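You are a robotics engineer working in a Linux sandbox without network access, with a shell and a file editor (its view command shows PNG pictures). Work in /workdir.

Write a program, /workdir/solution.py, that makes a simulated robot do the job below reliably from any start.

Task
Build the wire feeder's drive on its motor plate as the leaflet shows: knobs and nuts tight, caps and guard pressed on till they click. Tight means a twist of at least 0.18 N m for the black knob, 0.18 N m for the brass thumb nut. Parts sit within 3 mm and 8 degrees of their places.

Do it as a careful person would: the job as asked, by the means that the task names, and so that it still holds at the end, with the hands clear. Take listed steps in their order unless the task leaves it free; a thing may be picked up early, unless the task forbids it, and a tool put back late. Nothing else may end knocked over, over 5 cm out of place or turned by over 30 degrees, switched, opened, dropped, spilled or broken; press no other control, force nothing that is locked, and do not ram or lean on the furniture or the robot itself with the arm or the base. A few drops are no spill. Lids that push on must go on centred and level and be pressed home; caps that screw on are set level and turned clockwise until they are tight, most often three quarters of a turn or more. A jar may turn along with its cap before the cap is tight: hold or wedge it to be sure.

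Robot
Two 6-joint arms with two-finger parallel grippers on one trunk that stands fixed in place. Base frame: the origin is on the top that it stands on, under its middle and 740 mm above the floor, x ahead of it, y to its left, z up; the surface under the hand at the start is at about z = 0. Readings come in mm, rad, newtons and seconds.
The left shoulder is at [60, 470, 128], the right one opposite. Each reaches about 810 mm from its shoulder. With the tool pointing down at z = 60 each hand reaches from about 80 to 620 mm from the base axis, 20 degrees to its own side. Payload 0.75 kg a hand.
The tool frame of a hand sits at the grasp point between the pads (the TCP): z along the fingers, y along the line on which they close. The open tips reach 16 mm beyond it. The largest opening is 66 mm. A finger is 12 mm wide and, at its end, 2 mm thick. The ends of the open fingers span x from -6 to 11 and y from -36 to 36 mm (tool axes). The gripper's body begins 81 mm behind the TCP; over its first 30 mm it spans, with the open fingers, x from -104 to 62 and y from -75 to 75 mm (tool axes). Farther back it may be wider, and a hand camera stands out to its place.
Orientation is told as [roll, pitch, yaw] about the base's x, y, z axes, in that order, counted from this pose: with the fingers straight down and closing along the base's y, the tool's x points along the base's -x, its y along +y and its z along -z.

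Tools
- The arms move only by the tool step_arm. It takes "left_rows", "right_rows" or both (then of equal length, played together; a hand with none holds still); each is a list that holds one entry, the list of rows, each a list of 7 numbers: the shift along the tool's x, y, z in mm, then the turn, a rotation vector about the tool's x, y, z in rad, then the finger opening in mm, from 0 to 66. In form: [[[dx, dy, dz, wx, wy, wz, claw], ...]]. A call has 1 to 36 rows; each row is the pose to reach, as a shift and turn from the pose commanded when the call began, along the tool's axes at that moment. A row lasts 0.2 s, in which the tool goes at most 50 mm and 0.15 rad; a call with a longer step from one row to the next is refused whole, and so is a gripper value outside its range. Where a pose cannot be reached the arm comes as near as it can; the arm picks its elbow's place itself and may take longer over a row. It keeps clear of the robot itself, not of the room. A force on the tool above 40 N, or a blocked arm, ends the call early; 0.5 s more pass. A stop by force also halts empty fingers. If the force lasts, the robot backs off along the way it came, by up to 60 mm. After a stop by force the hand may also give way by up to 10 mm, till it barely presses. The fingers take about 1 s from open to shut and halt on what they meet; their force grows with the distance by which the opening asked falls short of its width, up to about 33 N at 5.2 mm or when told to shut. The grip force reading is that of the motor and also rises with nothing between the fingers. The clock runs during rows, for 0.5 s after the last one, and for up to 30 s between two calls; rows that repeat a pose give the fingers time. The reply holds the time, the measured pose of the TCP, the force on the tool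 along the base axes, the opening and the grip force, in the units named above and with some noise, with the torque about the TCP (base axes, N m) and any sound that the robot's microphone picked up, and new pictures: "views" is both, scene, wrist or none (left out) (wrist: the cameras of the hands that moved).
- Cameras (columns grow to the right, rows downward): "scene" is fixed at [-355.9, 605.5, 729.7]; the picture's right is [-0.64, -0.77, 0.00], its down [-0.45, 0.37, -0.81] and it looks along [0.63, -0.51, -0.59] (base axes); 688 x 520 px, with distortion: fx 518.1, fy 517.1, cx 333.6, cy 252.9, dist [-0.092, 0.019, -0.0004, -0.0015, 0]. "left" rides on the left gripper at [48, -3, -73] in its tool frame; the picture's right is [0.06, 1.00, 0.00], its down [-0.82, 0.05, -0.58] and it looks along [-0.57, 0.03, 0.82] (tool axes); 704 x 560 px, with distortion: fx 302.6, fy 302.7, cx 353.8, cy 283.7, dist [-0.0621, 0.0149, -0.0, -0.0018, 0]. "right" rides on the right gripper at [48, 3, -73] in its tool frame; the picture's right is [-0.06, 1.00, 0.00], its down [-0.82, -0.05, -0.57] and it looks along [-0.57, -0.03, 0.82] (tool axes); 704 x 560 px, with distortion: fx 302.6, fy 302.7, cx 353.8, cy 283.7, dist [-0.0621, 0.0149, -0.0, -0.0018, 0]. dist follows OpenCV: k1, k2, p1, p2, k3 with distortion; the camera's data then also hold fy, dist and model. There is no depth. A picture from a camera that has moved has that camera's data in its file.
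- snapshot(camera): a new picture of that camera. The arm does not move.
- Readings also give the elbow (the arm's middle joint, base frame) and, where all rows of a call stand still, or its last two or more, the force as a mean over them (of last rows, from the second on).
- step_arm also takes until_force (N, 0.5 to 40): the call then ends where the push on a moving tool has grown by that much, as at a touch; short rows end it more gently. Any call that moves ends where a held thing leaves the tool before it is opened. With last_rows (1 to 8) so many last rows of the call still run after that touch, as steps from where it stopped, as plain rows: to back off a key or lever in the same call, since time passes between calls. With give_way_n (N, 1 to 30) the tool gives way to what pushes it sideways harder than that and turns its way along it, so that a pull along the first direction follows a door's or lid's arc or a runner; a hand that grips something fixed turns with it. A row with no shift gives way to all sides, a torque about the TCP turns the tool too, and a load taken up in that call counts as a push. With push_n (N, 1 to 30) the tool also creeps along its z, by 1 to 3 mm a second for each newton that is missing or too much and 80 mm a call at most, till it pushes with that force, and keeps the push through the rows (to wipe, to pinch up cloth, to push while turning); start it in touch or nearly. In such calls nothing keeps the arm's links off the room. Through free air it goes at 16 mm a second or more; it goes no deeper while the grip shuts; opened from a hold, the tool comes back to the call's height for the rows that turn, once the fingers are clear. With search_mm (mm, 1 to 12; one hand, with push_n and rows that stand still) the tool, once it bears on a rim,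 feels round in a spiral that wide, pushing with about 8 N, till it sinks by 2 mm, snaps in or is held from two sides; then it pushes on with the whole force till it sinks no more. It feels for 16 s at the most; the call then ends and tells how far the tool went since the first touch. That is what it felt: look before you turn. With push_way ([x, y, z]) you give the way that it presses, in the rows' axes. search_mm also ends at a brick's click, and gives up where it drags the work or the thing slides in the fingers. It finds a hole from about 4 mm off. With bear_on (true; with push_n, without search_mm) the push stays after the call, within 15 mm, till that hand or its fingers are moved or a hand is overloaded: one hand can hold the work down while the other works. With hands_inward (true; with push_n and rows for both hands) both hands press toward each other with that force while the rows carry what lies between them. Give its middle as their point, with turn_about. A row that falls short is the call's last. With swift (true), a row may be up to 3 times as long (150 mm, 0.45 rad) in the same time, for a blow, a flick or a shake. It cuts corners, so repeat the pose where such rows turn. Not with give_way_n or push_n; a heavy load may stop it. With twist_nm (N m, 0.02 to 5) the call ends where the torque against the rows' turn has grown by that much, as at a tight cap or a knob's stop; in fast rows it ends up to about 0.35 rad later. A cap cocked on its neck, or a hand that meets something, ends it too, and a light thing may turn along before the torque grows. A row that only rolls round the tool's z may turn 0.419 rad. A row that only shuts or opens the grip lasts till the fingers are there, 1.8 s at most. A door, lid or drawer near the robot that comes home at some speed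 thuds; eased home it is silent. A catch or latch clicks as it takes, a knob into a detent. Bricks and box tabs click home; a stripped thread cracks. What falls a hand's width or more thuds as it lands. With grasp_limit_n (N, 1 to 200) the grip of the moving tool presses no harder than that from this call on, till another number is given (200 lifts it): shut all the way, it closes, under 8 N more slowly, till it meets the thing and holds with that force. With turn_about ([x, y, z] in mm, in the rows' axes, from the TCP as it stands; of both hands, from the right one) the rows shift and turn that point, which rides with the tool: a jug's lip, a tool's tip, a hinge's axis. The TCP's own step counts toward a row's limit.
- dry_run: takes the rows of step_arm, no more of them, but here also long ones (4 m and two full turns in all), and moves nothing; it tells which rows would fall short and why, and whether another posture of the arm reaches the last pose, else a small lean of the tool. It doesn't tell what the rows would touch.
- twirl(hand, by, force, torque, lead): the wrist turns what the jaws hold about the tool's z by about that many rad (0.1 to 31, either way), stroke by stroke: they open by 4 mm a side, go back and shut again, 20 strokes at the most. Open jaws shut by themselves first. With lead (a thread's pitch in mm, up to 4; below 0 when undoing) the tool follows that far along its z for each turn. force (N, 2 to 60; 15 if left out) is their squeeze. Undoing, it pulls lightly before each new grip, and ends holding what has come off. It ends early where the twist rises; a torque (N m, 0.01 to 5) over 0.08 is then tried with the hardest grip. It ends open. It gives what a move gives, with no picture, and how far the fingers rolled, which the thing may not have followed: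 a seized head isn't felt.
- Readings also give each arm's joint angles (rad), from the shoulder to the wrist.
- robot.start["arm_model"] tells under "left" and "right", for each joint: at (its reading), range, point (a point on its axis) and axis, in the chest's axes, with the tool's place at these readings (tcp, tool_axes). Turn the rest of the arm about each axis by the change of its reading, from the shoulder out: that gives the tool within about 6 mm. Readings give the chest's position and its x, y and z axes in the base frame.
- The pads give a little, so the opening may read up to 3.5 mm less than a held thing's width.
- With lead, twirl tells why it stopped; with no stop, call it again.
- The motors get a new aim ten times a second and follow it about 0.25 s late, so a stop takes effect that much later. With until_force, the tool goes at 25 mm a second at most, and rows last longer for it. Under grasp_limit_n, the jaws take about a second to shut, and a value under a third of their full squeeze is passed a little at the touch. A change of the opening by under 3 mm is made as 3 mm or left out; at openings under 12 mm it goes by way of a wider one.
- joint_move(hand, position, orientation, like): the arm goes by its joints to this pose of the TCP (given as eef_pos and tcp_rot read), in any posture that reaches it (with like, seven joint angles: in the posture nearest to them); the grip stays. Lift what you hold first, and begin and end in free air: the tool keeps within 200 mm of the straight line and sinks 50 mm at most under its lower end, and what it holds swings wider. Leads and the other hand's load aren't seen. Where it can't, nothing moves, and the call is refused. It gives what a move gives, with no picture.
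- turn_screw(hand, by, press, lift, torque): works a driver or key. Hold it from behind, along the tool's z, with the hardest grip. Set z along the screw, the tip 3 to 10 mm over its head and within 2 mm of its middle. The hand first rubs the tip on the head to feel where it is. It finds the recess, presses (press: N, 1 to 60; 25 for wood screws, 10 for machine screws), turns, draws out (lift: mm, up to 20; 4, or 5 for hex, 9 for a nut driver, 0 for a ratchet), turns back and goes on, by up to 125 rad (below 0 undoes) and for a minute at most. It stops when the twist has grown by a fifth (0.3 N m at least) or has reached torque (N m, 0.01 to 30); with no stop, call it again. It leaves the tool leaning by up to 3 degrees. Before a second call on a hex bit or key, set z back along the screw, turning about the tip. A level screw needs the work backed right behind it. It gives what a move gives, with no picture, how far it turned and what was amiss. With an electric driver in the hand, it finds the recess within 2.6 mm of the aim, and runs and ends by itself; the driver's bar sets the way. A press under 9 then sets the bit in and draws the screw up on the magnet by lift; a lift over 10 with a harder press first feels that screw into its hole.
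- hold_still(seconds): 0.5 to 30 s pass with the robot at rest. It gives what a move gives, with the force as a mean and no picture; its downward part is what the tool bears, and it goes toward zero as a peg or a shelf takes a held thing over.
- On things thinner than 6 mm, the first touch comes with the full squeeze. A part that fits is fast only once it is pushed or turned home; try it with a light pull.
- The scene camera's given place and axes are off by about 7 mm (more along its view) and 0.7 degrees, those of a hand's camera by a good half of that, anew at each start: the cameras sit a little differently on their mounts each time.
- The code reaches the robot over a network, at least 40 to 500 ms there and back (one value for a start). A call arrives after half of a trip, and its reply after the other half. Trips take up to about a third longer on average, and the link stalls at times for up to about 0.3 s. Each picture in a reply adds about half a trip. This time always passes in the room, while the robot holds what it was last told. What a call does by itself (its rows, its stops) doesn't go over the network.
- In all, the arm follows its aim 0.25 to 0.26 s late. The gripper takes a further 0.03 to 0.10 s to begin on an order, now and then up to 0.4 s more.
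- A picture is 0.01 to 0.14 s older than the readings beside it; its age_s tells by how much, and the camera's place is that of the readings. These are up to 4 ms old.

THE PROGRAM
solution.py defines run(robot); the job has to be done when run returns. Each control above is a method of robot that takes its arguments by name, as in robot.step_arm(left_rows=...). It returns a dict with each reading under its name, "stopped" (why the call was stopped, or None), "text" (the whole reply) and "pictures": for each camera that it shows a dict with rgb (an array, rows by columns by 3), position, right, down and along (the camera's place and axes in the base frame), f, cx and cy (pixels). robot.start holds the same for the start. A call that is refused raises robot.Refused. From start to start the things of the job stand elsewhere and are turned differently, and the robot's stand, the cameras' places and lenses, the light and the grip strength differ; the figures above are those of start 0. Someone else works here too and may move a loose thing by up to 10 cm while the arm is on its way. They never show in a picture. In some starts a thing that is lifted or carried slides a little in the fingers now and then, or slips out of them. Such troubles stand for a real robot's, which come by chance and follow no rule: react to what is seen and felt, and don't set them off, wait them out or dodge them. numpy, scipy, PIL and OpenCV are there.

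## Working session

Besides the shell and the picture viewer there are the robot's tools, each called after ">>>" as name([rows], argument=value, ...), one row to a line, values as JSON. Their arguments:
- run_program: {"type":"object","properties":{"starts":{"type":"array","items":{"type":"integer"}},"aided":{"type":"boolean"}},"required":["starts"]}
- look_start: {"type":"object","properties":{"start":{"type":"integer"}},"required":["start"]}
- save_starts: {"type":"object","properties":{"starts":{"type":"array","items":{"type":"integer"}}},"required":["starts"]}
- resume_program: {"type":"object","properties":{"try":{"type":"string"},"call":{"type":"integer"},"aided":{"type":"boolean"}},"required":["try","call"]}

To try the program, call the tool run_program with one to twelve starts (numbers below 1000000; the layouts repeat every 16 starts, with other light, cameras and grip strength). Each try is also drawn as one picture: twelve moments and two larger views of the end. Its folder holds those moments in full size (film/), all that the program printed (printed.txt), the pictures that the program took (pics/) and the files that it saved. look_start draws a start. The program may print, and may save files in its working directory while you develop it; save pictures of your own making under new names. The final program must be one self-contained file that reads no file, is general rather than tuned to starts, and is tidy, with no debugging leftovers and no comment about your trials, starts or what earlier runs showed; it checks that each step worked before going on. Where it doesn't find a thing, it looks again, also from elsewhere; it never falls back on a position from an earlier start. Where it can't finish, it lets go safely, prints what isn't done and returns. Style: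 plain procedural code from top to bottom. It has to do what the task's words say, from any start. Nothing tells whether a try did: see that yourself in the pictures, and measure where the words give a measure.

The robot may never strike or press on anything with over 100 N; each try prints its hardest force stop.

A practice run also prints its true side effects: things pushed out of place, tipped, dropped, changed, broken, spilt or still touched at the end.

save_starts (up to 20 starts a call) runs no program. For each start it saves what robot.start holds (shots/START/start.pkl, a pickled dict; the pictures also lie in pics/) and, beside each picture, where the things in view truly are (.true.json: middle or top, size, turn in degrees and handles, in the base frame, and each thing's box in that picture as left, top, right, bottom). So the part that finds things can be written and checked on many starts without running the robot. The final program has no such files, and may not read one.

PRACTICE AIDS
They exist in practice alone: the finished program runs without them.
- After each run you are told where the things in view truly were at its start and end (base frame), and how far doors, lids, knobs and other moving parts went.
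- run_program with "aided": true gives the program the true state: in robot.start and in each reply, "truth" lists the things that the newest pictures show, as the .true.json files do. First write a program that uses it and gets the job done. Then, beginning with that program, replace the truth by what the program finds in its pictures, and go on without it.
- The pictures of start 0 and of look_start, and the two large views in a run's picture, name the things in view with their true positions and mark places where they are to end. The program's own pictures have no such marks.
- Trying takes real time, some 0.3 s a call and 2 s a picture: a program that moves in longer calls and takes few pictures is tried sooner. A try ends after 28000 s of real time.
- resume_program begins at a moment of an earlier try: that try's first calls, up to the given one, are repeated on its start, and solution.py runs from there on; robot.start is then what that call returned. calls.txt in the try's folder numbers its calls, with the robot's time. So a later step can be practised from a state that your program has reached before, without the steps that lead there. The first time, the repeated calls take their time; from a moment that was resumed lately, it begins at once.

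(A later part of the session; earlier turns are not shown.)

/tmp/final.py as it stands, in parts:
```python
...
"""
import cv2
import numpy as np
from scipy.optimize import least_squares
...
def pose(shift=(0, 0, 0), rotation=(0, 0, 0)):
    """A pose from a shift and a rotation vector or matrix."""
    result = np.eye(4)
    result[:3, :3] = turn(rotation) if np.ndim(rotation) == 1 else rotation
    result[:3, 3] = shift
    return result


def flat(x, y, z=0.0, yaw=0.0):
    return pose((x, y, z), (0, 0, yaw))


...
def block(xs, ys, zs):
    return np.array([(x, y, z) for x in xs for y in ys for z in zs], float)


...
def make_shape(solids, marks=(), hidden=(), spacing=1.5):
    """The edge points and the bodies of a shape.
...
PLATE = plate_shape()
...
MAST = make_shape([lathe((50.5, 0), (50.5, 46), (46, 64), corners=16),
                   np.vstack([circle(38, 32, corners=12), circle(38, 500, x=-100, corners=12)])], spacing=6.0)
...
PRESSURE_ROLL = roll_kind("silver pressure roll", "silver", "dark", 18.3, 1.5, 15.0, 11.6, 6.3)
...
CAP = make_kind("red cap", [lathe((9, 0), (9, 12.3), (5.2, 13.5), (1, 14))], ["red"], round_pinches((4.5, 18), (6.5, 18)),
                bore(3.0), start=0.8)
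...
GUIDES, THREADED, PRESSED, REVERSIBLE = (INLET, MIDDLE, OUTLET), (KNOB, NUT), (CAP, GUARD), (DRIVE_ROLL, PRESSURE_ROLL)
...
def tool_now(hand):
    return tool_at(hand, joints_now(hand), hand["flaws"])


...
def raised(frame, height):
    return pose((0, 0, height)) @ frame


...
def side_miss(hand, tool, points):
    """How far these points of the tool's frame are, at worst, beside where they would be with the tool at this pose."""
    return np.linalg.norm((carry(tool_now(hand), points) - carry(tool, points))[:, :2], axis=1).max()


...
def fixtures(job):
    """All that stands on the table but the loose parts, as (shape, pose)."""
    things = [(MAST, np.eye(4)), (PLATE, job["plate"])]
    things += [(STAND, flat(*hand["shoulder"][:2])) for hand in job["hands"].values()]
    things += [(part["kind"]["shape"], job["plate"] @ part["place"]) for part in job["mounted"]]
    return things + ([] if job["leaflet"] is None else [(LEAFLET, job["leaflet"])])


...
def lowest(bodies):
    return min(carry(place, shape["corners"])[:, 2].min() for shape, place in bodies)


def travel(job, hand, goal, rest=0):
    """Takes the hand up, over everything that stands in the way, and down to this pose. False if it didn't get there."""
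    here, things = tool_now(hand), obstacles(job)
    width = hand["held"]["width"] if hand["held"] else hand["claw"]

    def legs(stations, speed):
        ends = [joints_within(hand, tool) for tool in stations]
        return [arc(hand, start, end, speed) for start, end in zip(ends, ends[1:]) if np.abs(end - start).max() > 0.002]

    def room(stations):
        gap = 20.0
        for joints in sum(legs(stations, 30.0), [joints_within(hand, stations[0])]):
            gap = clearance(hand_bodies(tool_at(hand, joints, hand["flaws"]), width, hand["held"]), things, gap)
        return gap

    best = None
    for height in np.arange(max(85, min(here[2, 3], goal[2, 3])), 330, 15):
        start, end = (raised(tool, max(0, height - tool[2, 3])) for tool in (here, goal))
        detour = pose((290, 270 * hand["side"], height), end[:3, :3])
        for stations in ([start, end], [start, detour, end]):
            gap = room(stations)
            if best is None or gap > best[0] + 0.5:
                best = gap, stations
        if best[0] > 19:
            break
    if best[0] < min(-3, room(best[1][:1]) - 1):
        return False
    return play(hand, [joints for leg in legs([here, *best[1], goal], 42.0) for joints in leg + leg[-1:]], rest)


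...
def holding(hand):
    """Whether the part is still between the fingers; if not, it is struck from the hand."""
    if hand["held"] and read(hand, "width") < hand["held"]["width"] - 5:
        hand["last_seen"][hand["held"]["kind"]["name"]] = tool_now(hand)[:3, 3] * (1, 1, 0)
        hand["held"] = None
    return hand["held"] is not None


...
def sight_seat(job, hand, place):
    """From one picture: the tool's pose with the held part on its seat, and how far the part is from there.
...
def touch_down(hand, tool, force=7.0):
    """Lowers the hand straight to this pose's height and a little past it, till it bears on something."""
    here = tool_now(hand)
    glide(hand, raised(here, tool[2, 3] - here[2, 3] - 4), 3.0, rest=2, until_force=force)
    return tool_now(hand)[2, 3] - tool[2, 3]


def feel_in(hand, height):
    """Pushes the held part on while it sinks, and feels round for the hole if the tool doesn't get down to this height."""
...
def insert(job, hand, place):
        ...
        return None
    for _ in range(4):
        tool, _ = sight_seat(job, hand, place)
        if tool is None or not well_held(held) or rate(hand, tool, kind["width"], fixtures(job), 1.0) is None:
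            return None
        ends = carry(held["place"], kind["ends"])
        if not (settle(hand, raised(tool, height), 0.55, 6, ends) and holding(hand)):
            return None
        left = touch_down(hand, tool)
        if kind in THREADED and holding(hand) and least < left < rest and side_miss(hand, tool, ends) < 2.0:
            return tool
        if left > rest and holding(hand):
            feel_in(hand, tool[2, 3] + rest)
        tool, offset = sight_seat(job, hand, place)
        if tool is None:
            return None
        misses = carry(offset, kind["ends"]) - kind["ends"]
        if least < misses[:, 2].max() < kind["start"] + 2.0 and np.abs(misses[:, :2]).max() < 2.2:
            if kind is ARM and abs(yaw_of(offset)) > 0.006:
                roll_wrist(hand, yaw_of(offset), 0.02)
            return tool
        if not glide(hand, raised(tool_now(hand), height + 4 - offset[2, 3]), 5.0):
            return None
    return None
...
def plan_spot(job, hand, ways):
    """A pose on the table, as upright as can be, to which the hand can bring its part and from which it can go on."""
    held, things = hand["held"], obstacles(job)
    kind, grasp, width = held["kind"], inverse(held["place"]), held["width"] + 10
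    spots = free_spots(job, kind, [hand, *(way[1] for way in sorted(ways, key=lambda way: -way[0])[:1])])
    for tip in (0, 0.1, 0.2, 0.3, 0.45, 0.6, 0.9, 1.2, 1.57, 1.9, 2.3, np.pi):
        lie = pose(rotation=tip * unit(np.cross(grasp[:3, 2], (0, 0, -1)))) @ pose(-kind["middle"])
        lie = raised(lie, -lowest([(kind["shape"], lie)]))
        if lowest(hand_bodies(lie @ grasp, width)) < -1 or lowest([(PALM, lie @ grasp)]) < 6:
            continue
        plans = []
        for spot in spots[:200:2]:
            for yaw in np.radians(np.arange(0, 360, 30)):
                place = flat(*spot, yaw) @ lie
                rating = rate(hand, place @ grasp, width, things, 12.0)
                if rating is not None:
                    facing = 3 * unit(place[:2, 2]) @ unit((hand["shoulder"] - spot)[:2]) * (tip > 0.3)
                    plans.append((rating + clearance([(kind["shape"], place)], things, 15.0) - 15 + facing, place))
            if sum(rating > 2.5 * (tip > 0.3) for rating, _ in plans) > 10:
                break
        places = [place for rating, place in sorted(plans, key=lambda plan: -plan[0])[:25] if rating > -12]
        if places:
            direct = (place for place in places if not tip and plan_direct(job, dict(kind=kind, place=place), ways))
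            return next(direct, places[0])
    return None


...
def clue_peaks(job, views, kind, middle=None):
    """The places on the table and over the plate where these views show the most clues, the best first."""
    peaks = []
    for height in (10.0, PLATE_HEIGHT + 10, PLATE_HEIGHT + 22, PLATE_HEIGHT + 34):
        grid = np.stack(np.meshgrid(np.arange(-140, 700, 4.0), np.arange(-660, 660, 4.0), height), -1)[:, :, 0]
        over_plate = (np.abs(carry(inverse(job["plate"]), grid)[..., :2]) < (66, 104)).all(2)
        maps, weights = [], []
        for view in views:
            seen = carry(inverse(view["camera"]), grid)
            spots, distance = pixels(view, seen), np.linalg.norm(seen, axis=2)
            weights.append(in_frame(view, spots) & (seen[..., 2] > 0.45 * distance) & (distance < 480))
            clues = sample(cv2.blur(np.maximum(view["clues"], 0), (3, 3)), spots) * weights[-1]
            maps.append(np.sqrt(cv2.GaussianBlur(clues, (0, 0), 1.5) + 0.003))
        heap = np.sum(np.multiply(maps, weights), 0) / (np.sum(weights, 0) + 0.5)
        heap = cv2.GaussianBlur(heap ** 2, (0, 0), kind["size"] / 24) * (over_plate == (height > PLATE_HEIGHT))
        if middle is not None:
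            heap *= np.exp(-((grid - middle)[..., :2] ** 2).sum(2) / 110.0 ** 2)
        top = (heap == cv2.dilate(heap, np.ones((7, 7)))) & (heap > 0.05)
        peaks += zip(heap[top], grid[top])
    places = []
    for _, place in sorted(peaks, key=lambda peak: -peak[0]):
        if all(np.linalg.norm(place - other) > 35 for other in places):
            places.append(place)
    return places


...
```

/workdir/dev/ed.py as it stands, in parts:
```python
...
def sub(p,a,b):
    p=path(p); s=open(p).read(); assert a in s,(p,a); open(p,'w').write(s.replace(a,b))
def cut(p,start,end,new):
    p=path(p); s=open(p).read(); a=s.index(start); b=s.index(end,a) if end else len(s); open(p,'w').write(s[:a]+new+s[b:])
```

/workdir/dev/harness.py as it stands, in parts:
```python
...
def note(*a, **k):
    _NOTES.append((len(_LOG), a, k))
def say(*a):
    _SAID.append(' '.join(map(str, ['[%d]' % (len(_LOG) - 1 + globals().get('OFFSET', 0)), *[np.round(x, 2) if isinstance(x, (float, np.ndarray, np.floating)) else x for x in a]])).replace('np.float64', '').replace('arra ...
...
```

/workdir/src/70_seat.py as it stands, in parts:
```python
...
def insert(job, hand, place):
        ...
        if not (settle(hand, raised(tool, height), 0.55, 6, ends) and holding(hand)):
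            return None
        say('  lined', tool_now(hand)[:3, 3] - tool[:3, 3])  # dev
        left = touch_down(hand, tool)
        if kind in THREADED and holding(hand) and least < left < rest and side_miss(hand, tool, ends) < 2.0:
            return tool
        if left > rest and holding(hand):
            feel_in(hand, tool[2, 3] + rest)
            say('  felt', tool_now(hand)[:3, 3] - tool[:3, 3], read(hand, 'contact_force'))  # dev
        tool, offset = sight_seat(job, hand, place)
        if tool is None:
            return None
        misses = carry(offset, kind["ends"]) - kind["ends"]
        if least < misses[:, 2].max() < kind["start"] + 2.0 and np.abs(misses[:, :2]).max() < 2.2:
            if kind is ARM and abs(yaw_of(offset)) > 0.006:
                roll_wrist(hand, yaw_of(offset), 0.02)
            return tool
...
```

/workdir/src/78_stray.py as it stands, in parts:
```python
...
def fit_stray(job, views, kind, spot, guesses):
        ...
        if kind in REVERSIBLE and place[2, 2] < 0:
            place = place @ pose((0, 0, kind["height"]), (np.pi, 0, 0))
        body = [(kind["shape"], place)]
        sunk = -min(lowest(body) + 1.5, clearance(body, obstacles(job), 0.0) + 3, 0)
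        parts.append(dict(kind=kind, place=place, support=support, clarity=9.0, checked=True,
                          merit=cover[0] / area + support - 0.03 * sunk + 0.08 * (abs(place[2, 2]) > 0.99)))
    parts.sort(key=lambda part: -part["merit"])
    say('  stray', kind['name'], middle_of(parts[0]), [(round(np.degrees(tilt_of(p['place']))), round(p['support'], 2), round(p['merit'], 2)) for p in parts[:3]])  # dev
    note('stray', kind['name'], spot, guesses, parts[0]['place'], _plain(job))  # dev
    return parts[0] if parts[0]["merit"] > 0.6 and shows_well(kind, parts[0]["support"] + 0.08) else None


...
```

```bash
cd /workdir/dev; cat > e1.py <<'E'
from ed import *
cut('70','        left = touch_down(hand, tool)\n',"            say('  felt'",'''        caught = touch_down(hand, tool) > rest and holding(hand)
        if caught:
            feel_in(hand, tool[2, 3] + rest)
''')
sub('70','''        tool, offset = sight_seat(job, hand, place)
        if tool is None:
''','''        down = least < tool_now(hand)[2, 3] - tool[2, 3] < rest and side_miss(hand, tool, ends) < 2.0 and holding(hand)
        # A cap on its pin is mirrored in the roll under it, so it is judged by feel.
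        if down and (kind is CAP or kind in THREADED and not caught):
            return tool
        tool, offset = sight_seat(job, hand, place)
        if tool is None:
''')
sub('10','import cv2\n','from itertools import product\n\nimport cv2\n')
sub('75','''    for tip in (0, 0.1, 0.2, 0.3, 0.45, 0.6, 0.9, 1.2, 1.57, 1.9, 2.3, np.pi):''','''    for gap, tip in product((0, 8), (0, 0.1, 0.2, 0.3, 0.45, 0.6, 0.9, 1.2, 1.57, 1.9, 2.3, np.pi)):''')
sub('75','''lie = raised(lie, -lowest([(kind["shape"], lie)]))''','''lie = raised(lie, gap - lowest([(kind["shape"], lie)]))''')
sub('20','LIMB = ','WALL = make_shape([block((0, 100), (-1000, 1000), (-800, 800))], spacing=100.0)\nLIMB = ')
sub('55','''    """All that stands on the table but the loose parts, as (shape, pose)."""
    things = [(MAST, np.eye(4)), (PLATE, job["plate"])]
''','''    """All that stands on the table but the loose parts, and bounds round the table for the hands, as (shape, pose)."""
    x, y = job["plate"][:2, 3]
    things = [(MAST, np.eye(4)), (PLATE, job["plate"]), (WALL, flat(x + 540, y)), (WALL, flat(-170, y, 0, np.pi))]
    things += [(WALL, flat(x, y + 790 * side, 0, side * np.pi / 2)) for side in (1, -1)]
''')
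sub('78','''    peaks = []
    for height''','''    peaks, (x, y) = [], job["plate"][:2, 3]
    for height''')
sub('78','np.arange(-140, 700, 4.0), np.arange(-660, 660, 4.0)','np.arange(-60, x + 430, 4.0), y + np.arange(-680, 680, 4.0)')
sub('78','''    note('stray',''','''    if kind is PRESSURE_ROLL:
        parts[0]["merit"] = max(parts[0]["merit"], 3 * parts[0]["support"] - 1.3)
    note('stray',''')
cut('60','    best = None\n','    if best[0] < min(-3','''    best = None
    for height, corner in product(np.arange(max(85, min(here[2, 3], goal[2, 3])), 330, 15), (None, (290, 270), (150, 240))):
        start, end = (raised(tool, max(0, height - tool[2, 3])) for tool in (here, goal))
        stations = [start, pose((corner[0], corner[1] * hand["side"], height), end[:3, :3]), end] if corner else [start, end]
        gap = room(stations)
        if best is None or gap > best[0] + 0.5:
            best = gap, stations
        if best[0] > 19:
            break
''')
E
python3 e1.py; cd ..; grep -n "^def flat" -A3 src/10_geometry.py; cat src/[0-9]*.py | grep -v '# dev$' > /tmp/final.py; python3 /tmp/lint.py; grep -n "MAST\|fixtures(job)\|obstacles(job" src/50_calibrate.py; sed -n '/^def stow/,$p' src/50_calibrate.py
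```

```text
34:def flat(x, y, z=0.0, yaw=0.0):
35-    return pose((x, y, z), (0, 0, yaw))
36-
37-
unused globals ['run']
double []
long []
2351
def stow(hand):
    """Lifts the hand and takes it to its own side."""
    here = tool_now(hand)
    if here[2, 3] < 170:
        go(hand, raised(here, 170 - here[2, 3]))
    return go(hand, upright(330, 450 * hand["side"], 200))


def find_plate(job, hand):
    """Looks over the table from several places till the plate shows whole."""
    for x, y in ((260, 60), (380, 100), (150, 130), (300, 300), (450, 300), (150, 300)):
        tool = upright(x, y * hand["side"], 270, 0, -0.1, -0.25 * hand["side"])
        for _ in range(3):
            go(hand, tool, rest=1)
            view = look(hand)
            hint, fit = spot_plate(view)
            if fit:
                seen = camera_of(view) @ fit[0]
                job["plate"] = flat(*seen[:2, 3], PLATE_HEIGHT, yaw_of(seen))
                note_sighting(job, view, fit)
                calibrate(job)
                return True
            poses = [] if hint is None else plate_poses(hand, hint)
            if not poses:
                break
            tool = poses[0]
    return False


def learn_arm(job, hand):
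    """Views the plate from many sides and learns from that where the tool truly is. True if that worked."""
    good = 0
    for tool in plate_poses(hand, job["plate"][:3, 3]):
        go(hand, tool, rest=2)
        view = look(hand)
        place, support, told = fit_plate(view, inverse(camera_of(view)) @ job["plate"], 12 if good > 1 else 45)
        if support > 0.4:
            good += 1
            note_sighting(job, view, (place, told))
            if good <= 2:
                calibrate(job)
    calibrate(job)
    return good >= 4
```

```bash
cd /workdir && ls && cat build.sh && wc -l src/*.py && cat dev/t3.py | head -60
```

```text
build.sh
dev
pics
resume.sh
runs
shots
solution.py
src
start0
#!/bin/bash
# usage: build.sh [dev [main.py]]
cd /workdir
if [ "$1" = dev ]; then
  if [ -n "$2" ]; then cat $(ls src/[0-8]*.py) $2 dev/harness.py > solution.py; else cat src/[0-9]*.py dev/harness.py > solution.py; fi
else cat src/[0-9]*.py | grep -v '# dev$' > solution.py; fi
python3 -m py_compile solution.py && rm -rf __pycache__
   191 src/10_geometry.py
    71 src/20_shapes.py
   115 src/22_parts.py
   156 src/30_edges.py
   273 src/40_arm.py
    71 src/45_colours.py
   146 src/50_calibrate.py
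   205 src/55_find.py
    85 src/60_handle.py
    75 src/62_stock.py
   184 src/65_pick.py
   167 src/70_seat.py
    90 src/72_fasten.py
   115 src/75_plan.py
   251 src/78_stray.py
   192 src/90_main.py
  2387 total
from core import *
from multiprocessing import Pool
def one(run):
    LOG,N=load(run); n0=[n for n,a,k in N if a[0]=='state'][0]
    L=open(f'/workdir/runs/{run}/said.txt').read().split('\n')
    line=[l for l in L if l.count('[')==3 and '50.' in l][0]; c0=int(line[1:line.index(']')])
    job=job_at(LOG,N,n0); ref=job['loose']; job['loose']=[]
    cs=[c for c in range(1,c0+1) if LOG[c][2].get('pictures')][-8:]
    for c in cs:
        for h in job['hands'].values(): h['reading']=LOG[c][2]
        take_stock(job,view_at(LOG,c,job['hands']))
    odd=[(p['kind']['name'],middle_of(p)[:2].round().tolist(),round(p['merit'],2)) for p in job['loose'] if not any(o['kind'] is p['kind'] and same_spot(p,o) for o in ref)]
    return run,line[line.rindex('['):],[surplus(job,k) for k in KINDS],odd
runs=sorted(d.split('/')[-1] for d in glob.glob("/workdir/runs/032_*")+glob.glob("/workdir/runs/031_*")+glob.glob('/workdir/runs/029_*'))
with Pool(4) as p:
    for r in p.imap(one,runs): print(r[0][-10:],r[1].replace(' ',''),str(r[2]).replace(' ',''),r[3])
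```

```bash
cd /workdir && cat src/10_geometry.py src/20_shapes.py src/22_parts.py
```

```text
"""Builds the wire feeder's drive on its motor plate, in the order of the leaflet.

Shapes of the plate, the parts and the fingers are fitted to the edges and colours in the hand cameras' pictures.
Views of the plate first show where the hands truly are. Then each part is picked, lined up with its seat by eye,
put in by feel, screwed or pressed fast and checked. A part that has slipped or been moved is searched for and taken again.
"""
from itertools import product

import cv2
import numpy as np
from scipy.optimize import least_squares
from scipy.spatial import ConvexHull
from scipy.spatial.transform import Rotation


# ---------------------------------------------------------------- poses (4 x 4, mm)

def turn(vector):
    return Rotation.from_rotvec(np.asarray(vector, float)).as_matrix()


def turn_of(matrix):
    return Rotation.from_matrix(matrix[:3, :3]).as_rotvec()


def pose(shift=(0, 0, 0), rotation=(0, 0, 0)):
    """A pose from a shift and a rotation vector or matrix."""
    result = np.eye(4)
    result[:3, :3] = turn(rotation) if np.ndim(rotation) == 1 else rotation
    result[:3, 3] = shift
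    return result


def flat(x, y, z=0.0, yaw=0.0):
    return pose((x, y, z), (0, 0, yaw))


def inverse(frame):
    return pose(-frame[:3, :3].T @ frame[:3, 3], frame[:3, :3].T)


def carry(frame, points):
    return np.asarray(points, float) @ frame[:3, :3].T + frame[:3, 3]


def twist_of(frame):
    return np.r_[frame[:3, 3], turn_of(frame)]


def unit(vectors):
    vectors = np.asarray(vectors, float)
    return vectors / np.maximum(np.linalg.norm(vectors, axis=-1, keepdims=True), 1e-9)


def yaw_of(frame):
    return np.arctan2(frame[1, 0] - frame[0, 1], frame[0, 0] + frame[1, 1])


def tilt_of(frame):
    return np.arccos(np.clip(frame[2, 2], -1, 1))


def levelled(frame):
    return flat(*frame[:3, 3], yaw_of(frame))


def wrap(angle, period=2 * np.pi):
    return (angle + period / 2) % period - period / 2


# ---------------------------------------------------------------- shapes made of convex solids

def circle(radius, z, x=0.0, y=0.0, corners=32):
    angles = np.arange(corners) * 2 * np.pi / corners
    return np.c_[x + radius * np.cos(angles), y + radius * np.sin(angles), np.full(corners, float(z))]


def lathe(*profile, x=0.0, y=0.0, corners=32):
    """The corners of an upright round solid with this profile of (radius, z)."""
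    return np.vstack([circle(radius, z, x, y, corners) for radius, z in profile])


def spout(z, *profile, corners=12):
    """The corners of a round solid that lies along x at height z; profile is of (radius, x)."""
    return lathe(*profile, corners=corners)[:, [2, 0, 1]] + (0, 0, z)


def block(xs, ys, zs):
    return np.array([(x, y, z) for x in xs for y in ys for z in zs], float)


def along_lines(starts, ends, spacing):
    """Evenly spread points on the lines, their directions, and the line that each lies on."""
    counts = np.maximum(1, np.round(np.linalg.norm(ends - starts, axis=1) / spacing)).astype(int)
    line = np.repeat(np.arange(len(counts)), counts)
    share = np.concatenate([(np.arange(count) + 0.5) / count for count in counts])
    return starts[line] + (ends - starts)[line] * share[:, None], unit(ends - starts)[line], line


def make_shape(solids, marks=(), hidden=(), spacing=1.5):
    """The edge points and the bodies of a shape.

    solids: convex point sets; marks: closed outlines on upper faces or, below z = 0, underneath;
    hidden: solids that block the view and take room, but whose edges aren't looked for.
    """
    bodies, edges = [], []
    for number, corners in enumerate([*solids, *hidden]):
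        hull = ConvexHull(corners)
        middle = (corners.min(0) + corners.max(0)) / 2
        bodies.append(dict(planes=np.unique(hull.equations.round(5), axis=0), corners=corners[hull.vertices],
                           middle=middle, radius=np.linalg.norm(corners - middle, axis=1).max()))
        if number >= len(solids):
            continue
        face, side = np.nonzero(hull.neighbors > np.arange(len(hull.neighbors))[:, None])
        first, second = hull.equations[face, :3], hull.equations[hull.neighbors[face, side], :3]
        real = (first * second).sum(1) < 0.9999
        ends = [corners[hull.simplices[face, (side + k) % 3]][real] for k in (1, 2)]
        points, tangents, line = along_lines(*ends, spacing)
        edges.append((points, tangents, first[real][line], second[real][line], np.zeros(len(line), bool)))
    for mark in marks:
        points, tangents, line = along_lines(mark, np.roll(mark, 1, 0), spacing)
        up = np.tile((0.0, 0.0, 1.0 if mark[0, 2] >= 0 else -1.0), (len(line), 1))
        edges.append((points, tangents, up, up, np.ones(len(line), bool)))
    return gather_shape(edges, bodies)


def gather_shape(edges, bodies):
    corners = np.vstack([body["corners"] for body in bodies])
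    return dict(zip(("points", "tangents", "first", "second", "painted"), map(np.concatenate, zip(*edges))),
                bodies=bodies, corners=corners, radius=np.linalg.norm(corners, axis=1).max())


def join_shapes(things):
    """One shape made of these (shape, pose)."""
    edges, bodies = [], []
    for shape, place in things:
        turned = [shape[name] @ place[:3, :3].T for name in ("tangents", "first", "second")]
        edges.append((carry(place, shape["points"]), *turned, shape["painted"]))
        bodies += [dict(body, planes=body["planes"] @ inverse(place), corners=carry(place, body["corners"]),
                        middle=carry(place, body["middle"])) for body in shape["bodies"]]
    return gather_shape(edges, bodies)


def gap_to(shape, points, enough):
    """About how near the points come to the shape; below 0 one is inside."""
    points = points[(points ** 2).sum(1) < (shape["radius"] + max(enough, 0)) ** 2]
    for body in shape["bodies"] if len(points) else ():
        near = points[((points - body["middle"]) ** 2).sum(1) < (body["radius"] + max(enough, 0)) ** 2]
        if len(near):
            enough = min(enough, (near @ body["planes"][:, :3].T + body["planes"][:, 3]).max(1).min())
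    return enough


def clearance(movers, things, enough):
    """The least gap between two lists of (shape, pose), or enough if it is wider."""
    for shape, place in movers:
        for other, spot in things:
            if np.linalg.norm(place[:3, 3] - spot[:3, 3]) < shape["radius"] + other["radius"] + enough:
                relative = inverse(spot) @ place
                enough = gap_to(other, carry(relative, shape["points"]), enough)
                enough = gap_to(shape, carry(inverse(relative), other["points"][::3]), enough)
    return enough


def crosses(shape, origins, ways, near, far, margin=0.0):
    """Which of the lines origin + s * way, near < s < far, pass through the shape, grown by margin."""
    hit = np.zeros(len(origins), bool)
    for body in shape["bodies"]:
        offsets = body["middle"] - origins
        gaps = (offsets ** 2).sum(1) - (offsets * ways).sum(1) ** 2
        index = np.nonzero(~hit & (gaps < (body["radius"] + abs(margin)) ** 2))[0]
        if len(index) == 0:
            continue
        normals = body["planes"][:, :3].T
        slope = ways[index] @ normals + 1e-9
        reach = (margin - body["planes"][:, 3] - origins[index] @ normals) / slope
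        enter = np.maximum(np.where(slope < 0, reach, -1e9).max(1), near)
        leave = np.minimum(np.where(slope > 0, reach, 1e9).min(1), np.broadcast_to(far, len(hit))[index])
        hit[index] = enter < leave
    return hit


def blocked(points, blockers):
    """Which points (camera frame) are hidden by the blockers: (shape, pose in the camera frame, margin)."""
    hidden = np.zeros(len(points), bool)
    for shape, place, margin in blockers:
        back = inverse(place)
        local = carry(back, points)
        ways = back[:3, 3] - local
        hidden |= crosses(shape, local, unit(ways), 0.3, np.linalg.norm(ways, axis=1), margin)
    return hidden


# ---------------------------------------------------------------- the plate, the parts and the hand

PLATE_HEIGHT = 50.0
GEAR_POST, PINION_POST, ARM_POST = (-10.7, 32.1), (-29.8, 0.0), (42.05, 74.1)
STOP_PIN, GUARD_PIN, POCKET = (42.2, 26.5), (-36.0, 60.0), (7.95, 71.85)


def slab(half_x, half_y, radius, z):
    """The outline of a rectangle with round corners."""
    angles = np.radians(np.arange(0, 91, 15))
    corner = np.c_[half_x - radius * (1 - np.cos(angles)), half_y - radius * (1 - np.sin(angles))]
    outline = np.vstack([corner, (corner * (-1, 1))[::-1], -corner, (corner * (1, -1))[::-1]])
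    return np.c_[outline, np.full(len(outline), float(z))]


def post(place, side, height, radius, tip):
    return lathe((radius, 0), (radius, height - 2.5), (tip, height), x=place[0], y=side * place[1], corners=16)


def plate_shape():
    """Origin in the middle of the top face, x toward the motor."""
    solids = [np.vstack([slab(60.9, 98.9, 9.4, 0), slab(62, 100, 10.5, -1.1), slab(62, 100, 10.5, -8)]),
              post(PINION_POST, 1, 19.3, 4, 2.85)]
    for side in (1, -1):
        solids += [post(ARM_POST, side, 35.2, 4, 2.85), post(GEAR_POST, side, 33.3, 4, 2.85),
                   post(STOP_PIN, side, 8.3, 3, 1.5), post(GUARD_PIN, side, 12.4, 2.95, 1.7)]
        for y in (POCKET[1], 0, -POCKET[1]):
            solids += [block(side * np.array([7.25, 9.85]), (-4.4, 4.4), (0, 4.6)) + (POCKET[0], y, 0),
                       block((-3.9, 3.9), side * np.array([9.4, 12.0]), (0, 4.6)) + (POCKET[0], y, 0)]
    arrow = np.array([(55.7, 0.15, 0), (55.7, -22.3, 0), (59.65, -22.3, 0), (54.6, -35.25, 0),
                      (49.55, -22.3, 0), (53.45, -22.3, 0), (53.45, 0.15, 0)])
    motor = spout(-24, (25, 66), (25, 140), corners=16) + (0, -8, 0)
    foot = block((-70, 70), (-110, 110), (-PLATE_HEIGHT, 4 - PLATE_HEIGHT))
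    return make_shape(solids, [arrow], [motor, foot, block((-58, 66), (-92, 92), (-46, -8.5))], spacing=2.0)


def leaflet_shape():
    """A tent of card. Origin in the middle of its front edge, x away from the robot."""
    tent = np.array([(x, y, z) for x, z in ((0, 3), (149.5, 262), (192, 0)) for y in (-210, 210)], float)
    cells = [np.array([(0.5 * up - 0.3, y, 3 + 0.866 * up)
                       for y, up in ((-half, low), (half, low), (half, high), (-half, high))])
             for half, low, high in ((202, 7, 269), (101, 7, 269), (202, 94, 182))]
    return make_shape([tent], cells, spacing=8.0)


def finger_solids():
    """The finger on the side of +y when shut: its tapering end, its knuckle and its root."""
    end = np.vstack([block((-3.2, 7.2), (0.2, 2.5), (16,)), block((18.4,), (4.1, 26.5), (-40,)),
                     block((-26.2,), (6.8, 33), (-56,))])
    knuckle = lathe((11.8, 4.6), (11.8, 26), x=14.4, y=-50.1, corners=16)[:, [0, 2, 1]]
    return end, knuckle, block((-30, 20), (4.5, 30), (-81, -48))


def both_fingers(solids, width):
    return [(solid + (0, width / 2, 0)) * (1, side, 1) for solid in solids for side in (1, -1)]


PLATE = plate_shape()
DECK, POSTS = (dict(PLATE, bodies=bodies) for bodies in (PLATE["bodies"][:1], PLATE["bodies"][1:-3]))
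LEAFLET = leaflet_shape()
MAST = make_shape([lathe((50.5, 0), (50.5, 46), (46, 64), corners=16),
                   np.vstack([circle(38, 32, corners=12), circle(38, 500, x=-100, corners=12)])], spacing=6.0)
STAND = make_shape([carry(flat(0, 0, 0, np.pi / 8), lathe((116, 0), (116, 10), corners=8)),
                    lathe((88, 10), (88, 165), corners=12), block((-200, 0), (-50, 50), (0, 70))], spacing=6.0)
WALL = make_shape([block((0, 100), (-1000, 1000), (-800, 800))], spacing=100.0)
LIMB = make_shape([lathe((48, -40), (48, 345), corners=8)], spacing=20.0)
FINGER = make_shape(finger_solids(), spacing=3.0)
PALM = make_shape([block((-36, 36), (-75, 75), (-81, -115)), block((-104, -30), (-32, 32), (-92, -155)),
                   block((30, 66), (-20, 20), (-59, -115)), lathe((45, -115), (45, -230), corners=12)], spacing=8.0)


# The axes of a part along which the fingers may close on it.
ROUND, ACROSS_X, ACROSS_Y, ACROSS_Z = (1, 1, 0), (1, 0, 0), (0, 1, 0), (0, 0, 1)


def bore(radius, *heights, y=0.0):
    """The outlines of a hole underneath and at these heights."""
    return [circle(radius, z, y=y) for z in (-0.01, *heights)]


def make_pinch(grip, axes, width):
    return dict(grip=np.array(grip, float), axes=np.array(axes, float), width=width)


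def make_kind(name, solids, colours, pinches, marks=(), coats=(), period=0.0, ends=((0, 0, 0),), start=0.0):
    """A kind of part, with its origin under its axis.

    colours: one for each solid; marks: outlines and coats: coloured areas on top;
    pinches: (point, axes, width); the first is the fingertips' place when it is mounted, the others are for a fallen part;
    period: the turn after which it looks the same (0 for round parts); ends: the points that have to meet the seat;
    start: how far over its seat it rests till it is turned or pressed.
    """
    shape = make_shape(solids, marks, spacing=1.2)
    low, high = shape["corners"].min(0), shape["corners"].max(0)
    return dict(name=name, shape=shape, solids=list(zip(solids, colours)), coats=coats, **make_pinch(*pinches[0]),
                pinches=[make_pinch(*pinch) for pinch in pinches[1:]], bite=0.5 if pinches[0][1] == ROUND else 2.0,
                period=period, keyed=len(ends) > 1, ends=np.array(ends, float), start=start,
                height=high[2], middle=(low + high) / 2, half=(high - low) / 2, size=(high - low).max())


def round_pinches(*places):
    """Pinches across the axis, at these (z, width)."""
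    return [((0, 0, z), ROUND, width) for z, width in places]


def wheel_kind(name, colour, radius, thickness, hub, height):
    pinches = round_pinches((thickness + 3.5, 2 * hub), (thickness / 2, 2 * radius - 3), (height - 4.5, 2 * hub))
    return make_kind(name, [lathe((radius, 0), (radius, thickness)), lathe((hub, thickness), (hub, height))],
                     [colour] * 2, pinches, bore(4.1, height))


def roll_kind(name, colour, ring_colour, radius, bevel, outer, inner, hole):
    body = lathe((radius - bevel, 0), (radius, bevel), (radius, 12 - bevel), (radius - bevel, 12))
    rings = [circle(size, 12) for size in (outer, inner, hole)]
    return make_kind(name, [body], [colour], round_pinches((4.5, 2 * radius), (6, 2 * radius)), rings,
                     list(zip(rings, (ring_colour, colour, "dark"))))


def guide_kind(name, colour, spouts, period):
    back, front = np.vstack(spouts)[:, 0].min(), np.vstack(spouts)[:, 0].max()
    pinches = [*(((0, 0, z), ACROSS_Y, 13.6) for z in (15, 19, 8)), (((back + front) / 2, 0, 15.5), ACROSS_X, front - back),
               ((0, 0, 13.5), ACROSS_Z, 26.9)]
    return make_kind(name, [block((-8.8, 8.8), (-6.75, 6.75), (0, 26.9)), *spouts], [colour] * (1 + len(spouts)), pinches,
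                     period=period, ends=((9, 0, 0), (-9, 0, 0)))


def end_guide_kind(name, colour, nozzle):
    return guide_kind(name, colour, [spout(15.7, (nozzle, 8.9), (1.6, 24.2)), spout(15.7, (4.2, -8.9), (4.2, -15.6)),
                                     spout(15.7, (6, -15.6), (6, -21.7))], 2 * np.pi)


ARM_LENGTH, ARM_SWING = 45.0, np.radians(19.6)
GEAR = wheel_kind("white gear", "white", 24.4, 9.7, 7.6, 22)
PINION = wheel_kind("brass pinion", "brass", 15.0, 9.0, 7.1, 20)
INLET = end_guide_kind("blue inlet guide", "blue", 3.4)
MIDDLE = guide_kind("black middle guide", "dark",
                    [spout(15.3, (3.6, 8.9 * end), (1.5, 18 * end)) for end in (1, -1)], np.pi)
OUTLET = end_guide_kind("brass outlet guide", "brass", 2.6)
DRIVE_ROLL = roll_kind("yellow drive roll", "dark", "brass", 18.7, 1.9, 15.5, 11.6, 9.3)
PRESSURE_ROLL = roll_kind("silver pressure roll", "silver", "dark", 18.3, 1.5, 15.0, 11.6, 6.3)
KNOB = make_kind("black knob", [lathe((10.2, 0), (10.2, 14.7)), lathe((14.1, 14.7), (14.1, 26.2), (12.4, 28), corners=8)],
                 ["dark"] * 2, round_pinches((18, 25.4), (20.5, 26), (6, 20.4)), bore(4.2), period=np.pi / 4, start=8.0)
NUT = make_kind("brass thumb nut", [lathe((8.9, 0), (8.9, 4.8)), lathe((8.9, 4.8), (12.7, 6.3), (12.7, 16.4), (10.4, 18))],
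                ["brass"] * 2, round_pinches((10, 25.4), (12.5, 25.4)), [*bore(4.35, 18), circle(8.7, -0.01)], start=8.6)
CAP = make_kind("red cap", [lathe((9, 0), (9, 12.3), (5.2, 13.5), (1, 14))], ["red"], round_pinches((4.5, 18), (6.5, 18)),
                bore(3.0), start=0.8)
ARM = make_kind("green pressure arm",
                [lathe((11, 0), (11, 22.8)), block((0, ARM_LENGTH), (-7.4, 7.4), (0, 8.7)),
                 lathe((12.3, 0), (12.3, 9.1), x=ARM_LENGTH), lathe((5, 9.1), (5, 22.8), x=ARM_LENGTH, corners=16),
                 lathe((2.8, 22.8), (2.8, 31), x=ARM_LENGTH, corners=12)], ["green"] * 3 + ["silver"] * 2,
                [*round_pinches((12.5, 22), (17, 22), (6, 22)), ((22, 0, 4.4), ACROSS_Y, 14.8),
                 ((ARM_LENGTH, 0, 4.5), ROUND, 24.6), ((22, 0, 4.4), ACROSS_Z, 8.7)],
                bore(4.3, 22.8), period=2 * np.pi, ends=((0, 0, 0), (ARM_LENGTH / 2, 0, 0)))
GUARD = make_kind("orange gear guard",
                  [block((-17.4, 2.4), (-61.8, 61.8), (0, 23.3)), block((2.4, 12.9), (-13.8, 13.8), (20.5, 23.3)),
                   *(lathe((6.1, 0), (6.1, 23.9), y=y, corners=24) for y in (60, -60)),
                   block((-13, 0.9), (-13.4, 13.4), (23.3, 35))], ["orange"] * 5,
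                  [((-6.05, 0, 26.5), ACROSS_X, 13.9), ((-6.05, 0, 31), ACROSS_X, 13.9), ((-6.05, 0, 31), ACROSS_Y, 26.8),
                   *(((-7.5, y, 12), axes, width) for y in (25, -25)
                     for axes, width in ((ACROSS_X, 19.8), (ACROSS_Z, 23.3)))],
                  [circle(4.1, 23.95, y=y, corners=16) for y in (60, -60)],
                  period=2 * np.pi, ends=((0, 60, 0), (0, -60, 0)), start=1.5)
KINDS = (GEAR, PINION, INLET, MIDDLE, OUTLET, DRIVE_ROLL, KNOB, ARM, NUT, PRESSURE_ROLL, CAP, GUARD)
GUIDES, THREADED, PRESSED, REVERSIBLE = (INLET, MIDDLE, OUTLET), (KNOB, NUT), (CAP, GUARD), (DRIVE_ROLL, PRESSURE_ROLL)


def make_seat(kind, spot, side=1, z=0.0, yaw=0.0):
    return dict(kind=kind, place=flat(spot[0], side * spot[1], z, yaw), side=side)


def leaflet_steps():
    """The parts' places on the plate, step by step. Rolls and caps ride on the arms, and their places follow them."""
    pin = np.array(ARM_POST) - ARM_LENGTH * np.array([np.sin(ARM_SWING), np.cos(ARM_SWING)])
    sides = (1, -1)
    return [[*(make_seat(GEAR, GEAR_POST, side) for side in sides), make_seat(PINION, PINION_POST)],
            [make_seat(MIDDLE, POCKET, 0, yaw=np.pi / 2), make_seat(INLET, POCKET, 1, yaw=-np.pi / 2),
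             make_seat(OUTLET, POCKET, -1, yaw=np.pi / 2)],
            [make_seat(DRIVE_ROLL, GEAR_POST, side, 10.0) for side in sides],
            [make_seat(KNOB, GEAR_POST, side, 22.0) for side in sides],
            [make_seat(ARM, ARM_POST, side, yaw=-side * (np.pi / 2 + ARM_SWING)) for side in sides],
            [make_seat(NUT, ARM_POST, side, 23.6) for side in sides],
            [make_seat(PRESSURE_ROLL, pin, side, 10.0) for side in sides],
            [make_seat(CAP, pin, side, 22.8) for side in sides],
            [make_seat(GUARD, GUARD_PIN, 0)]]
```

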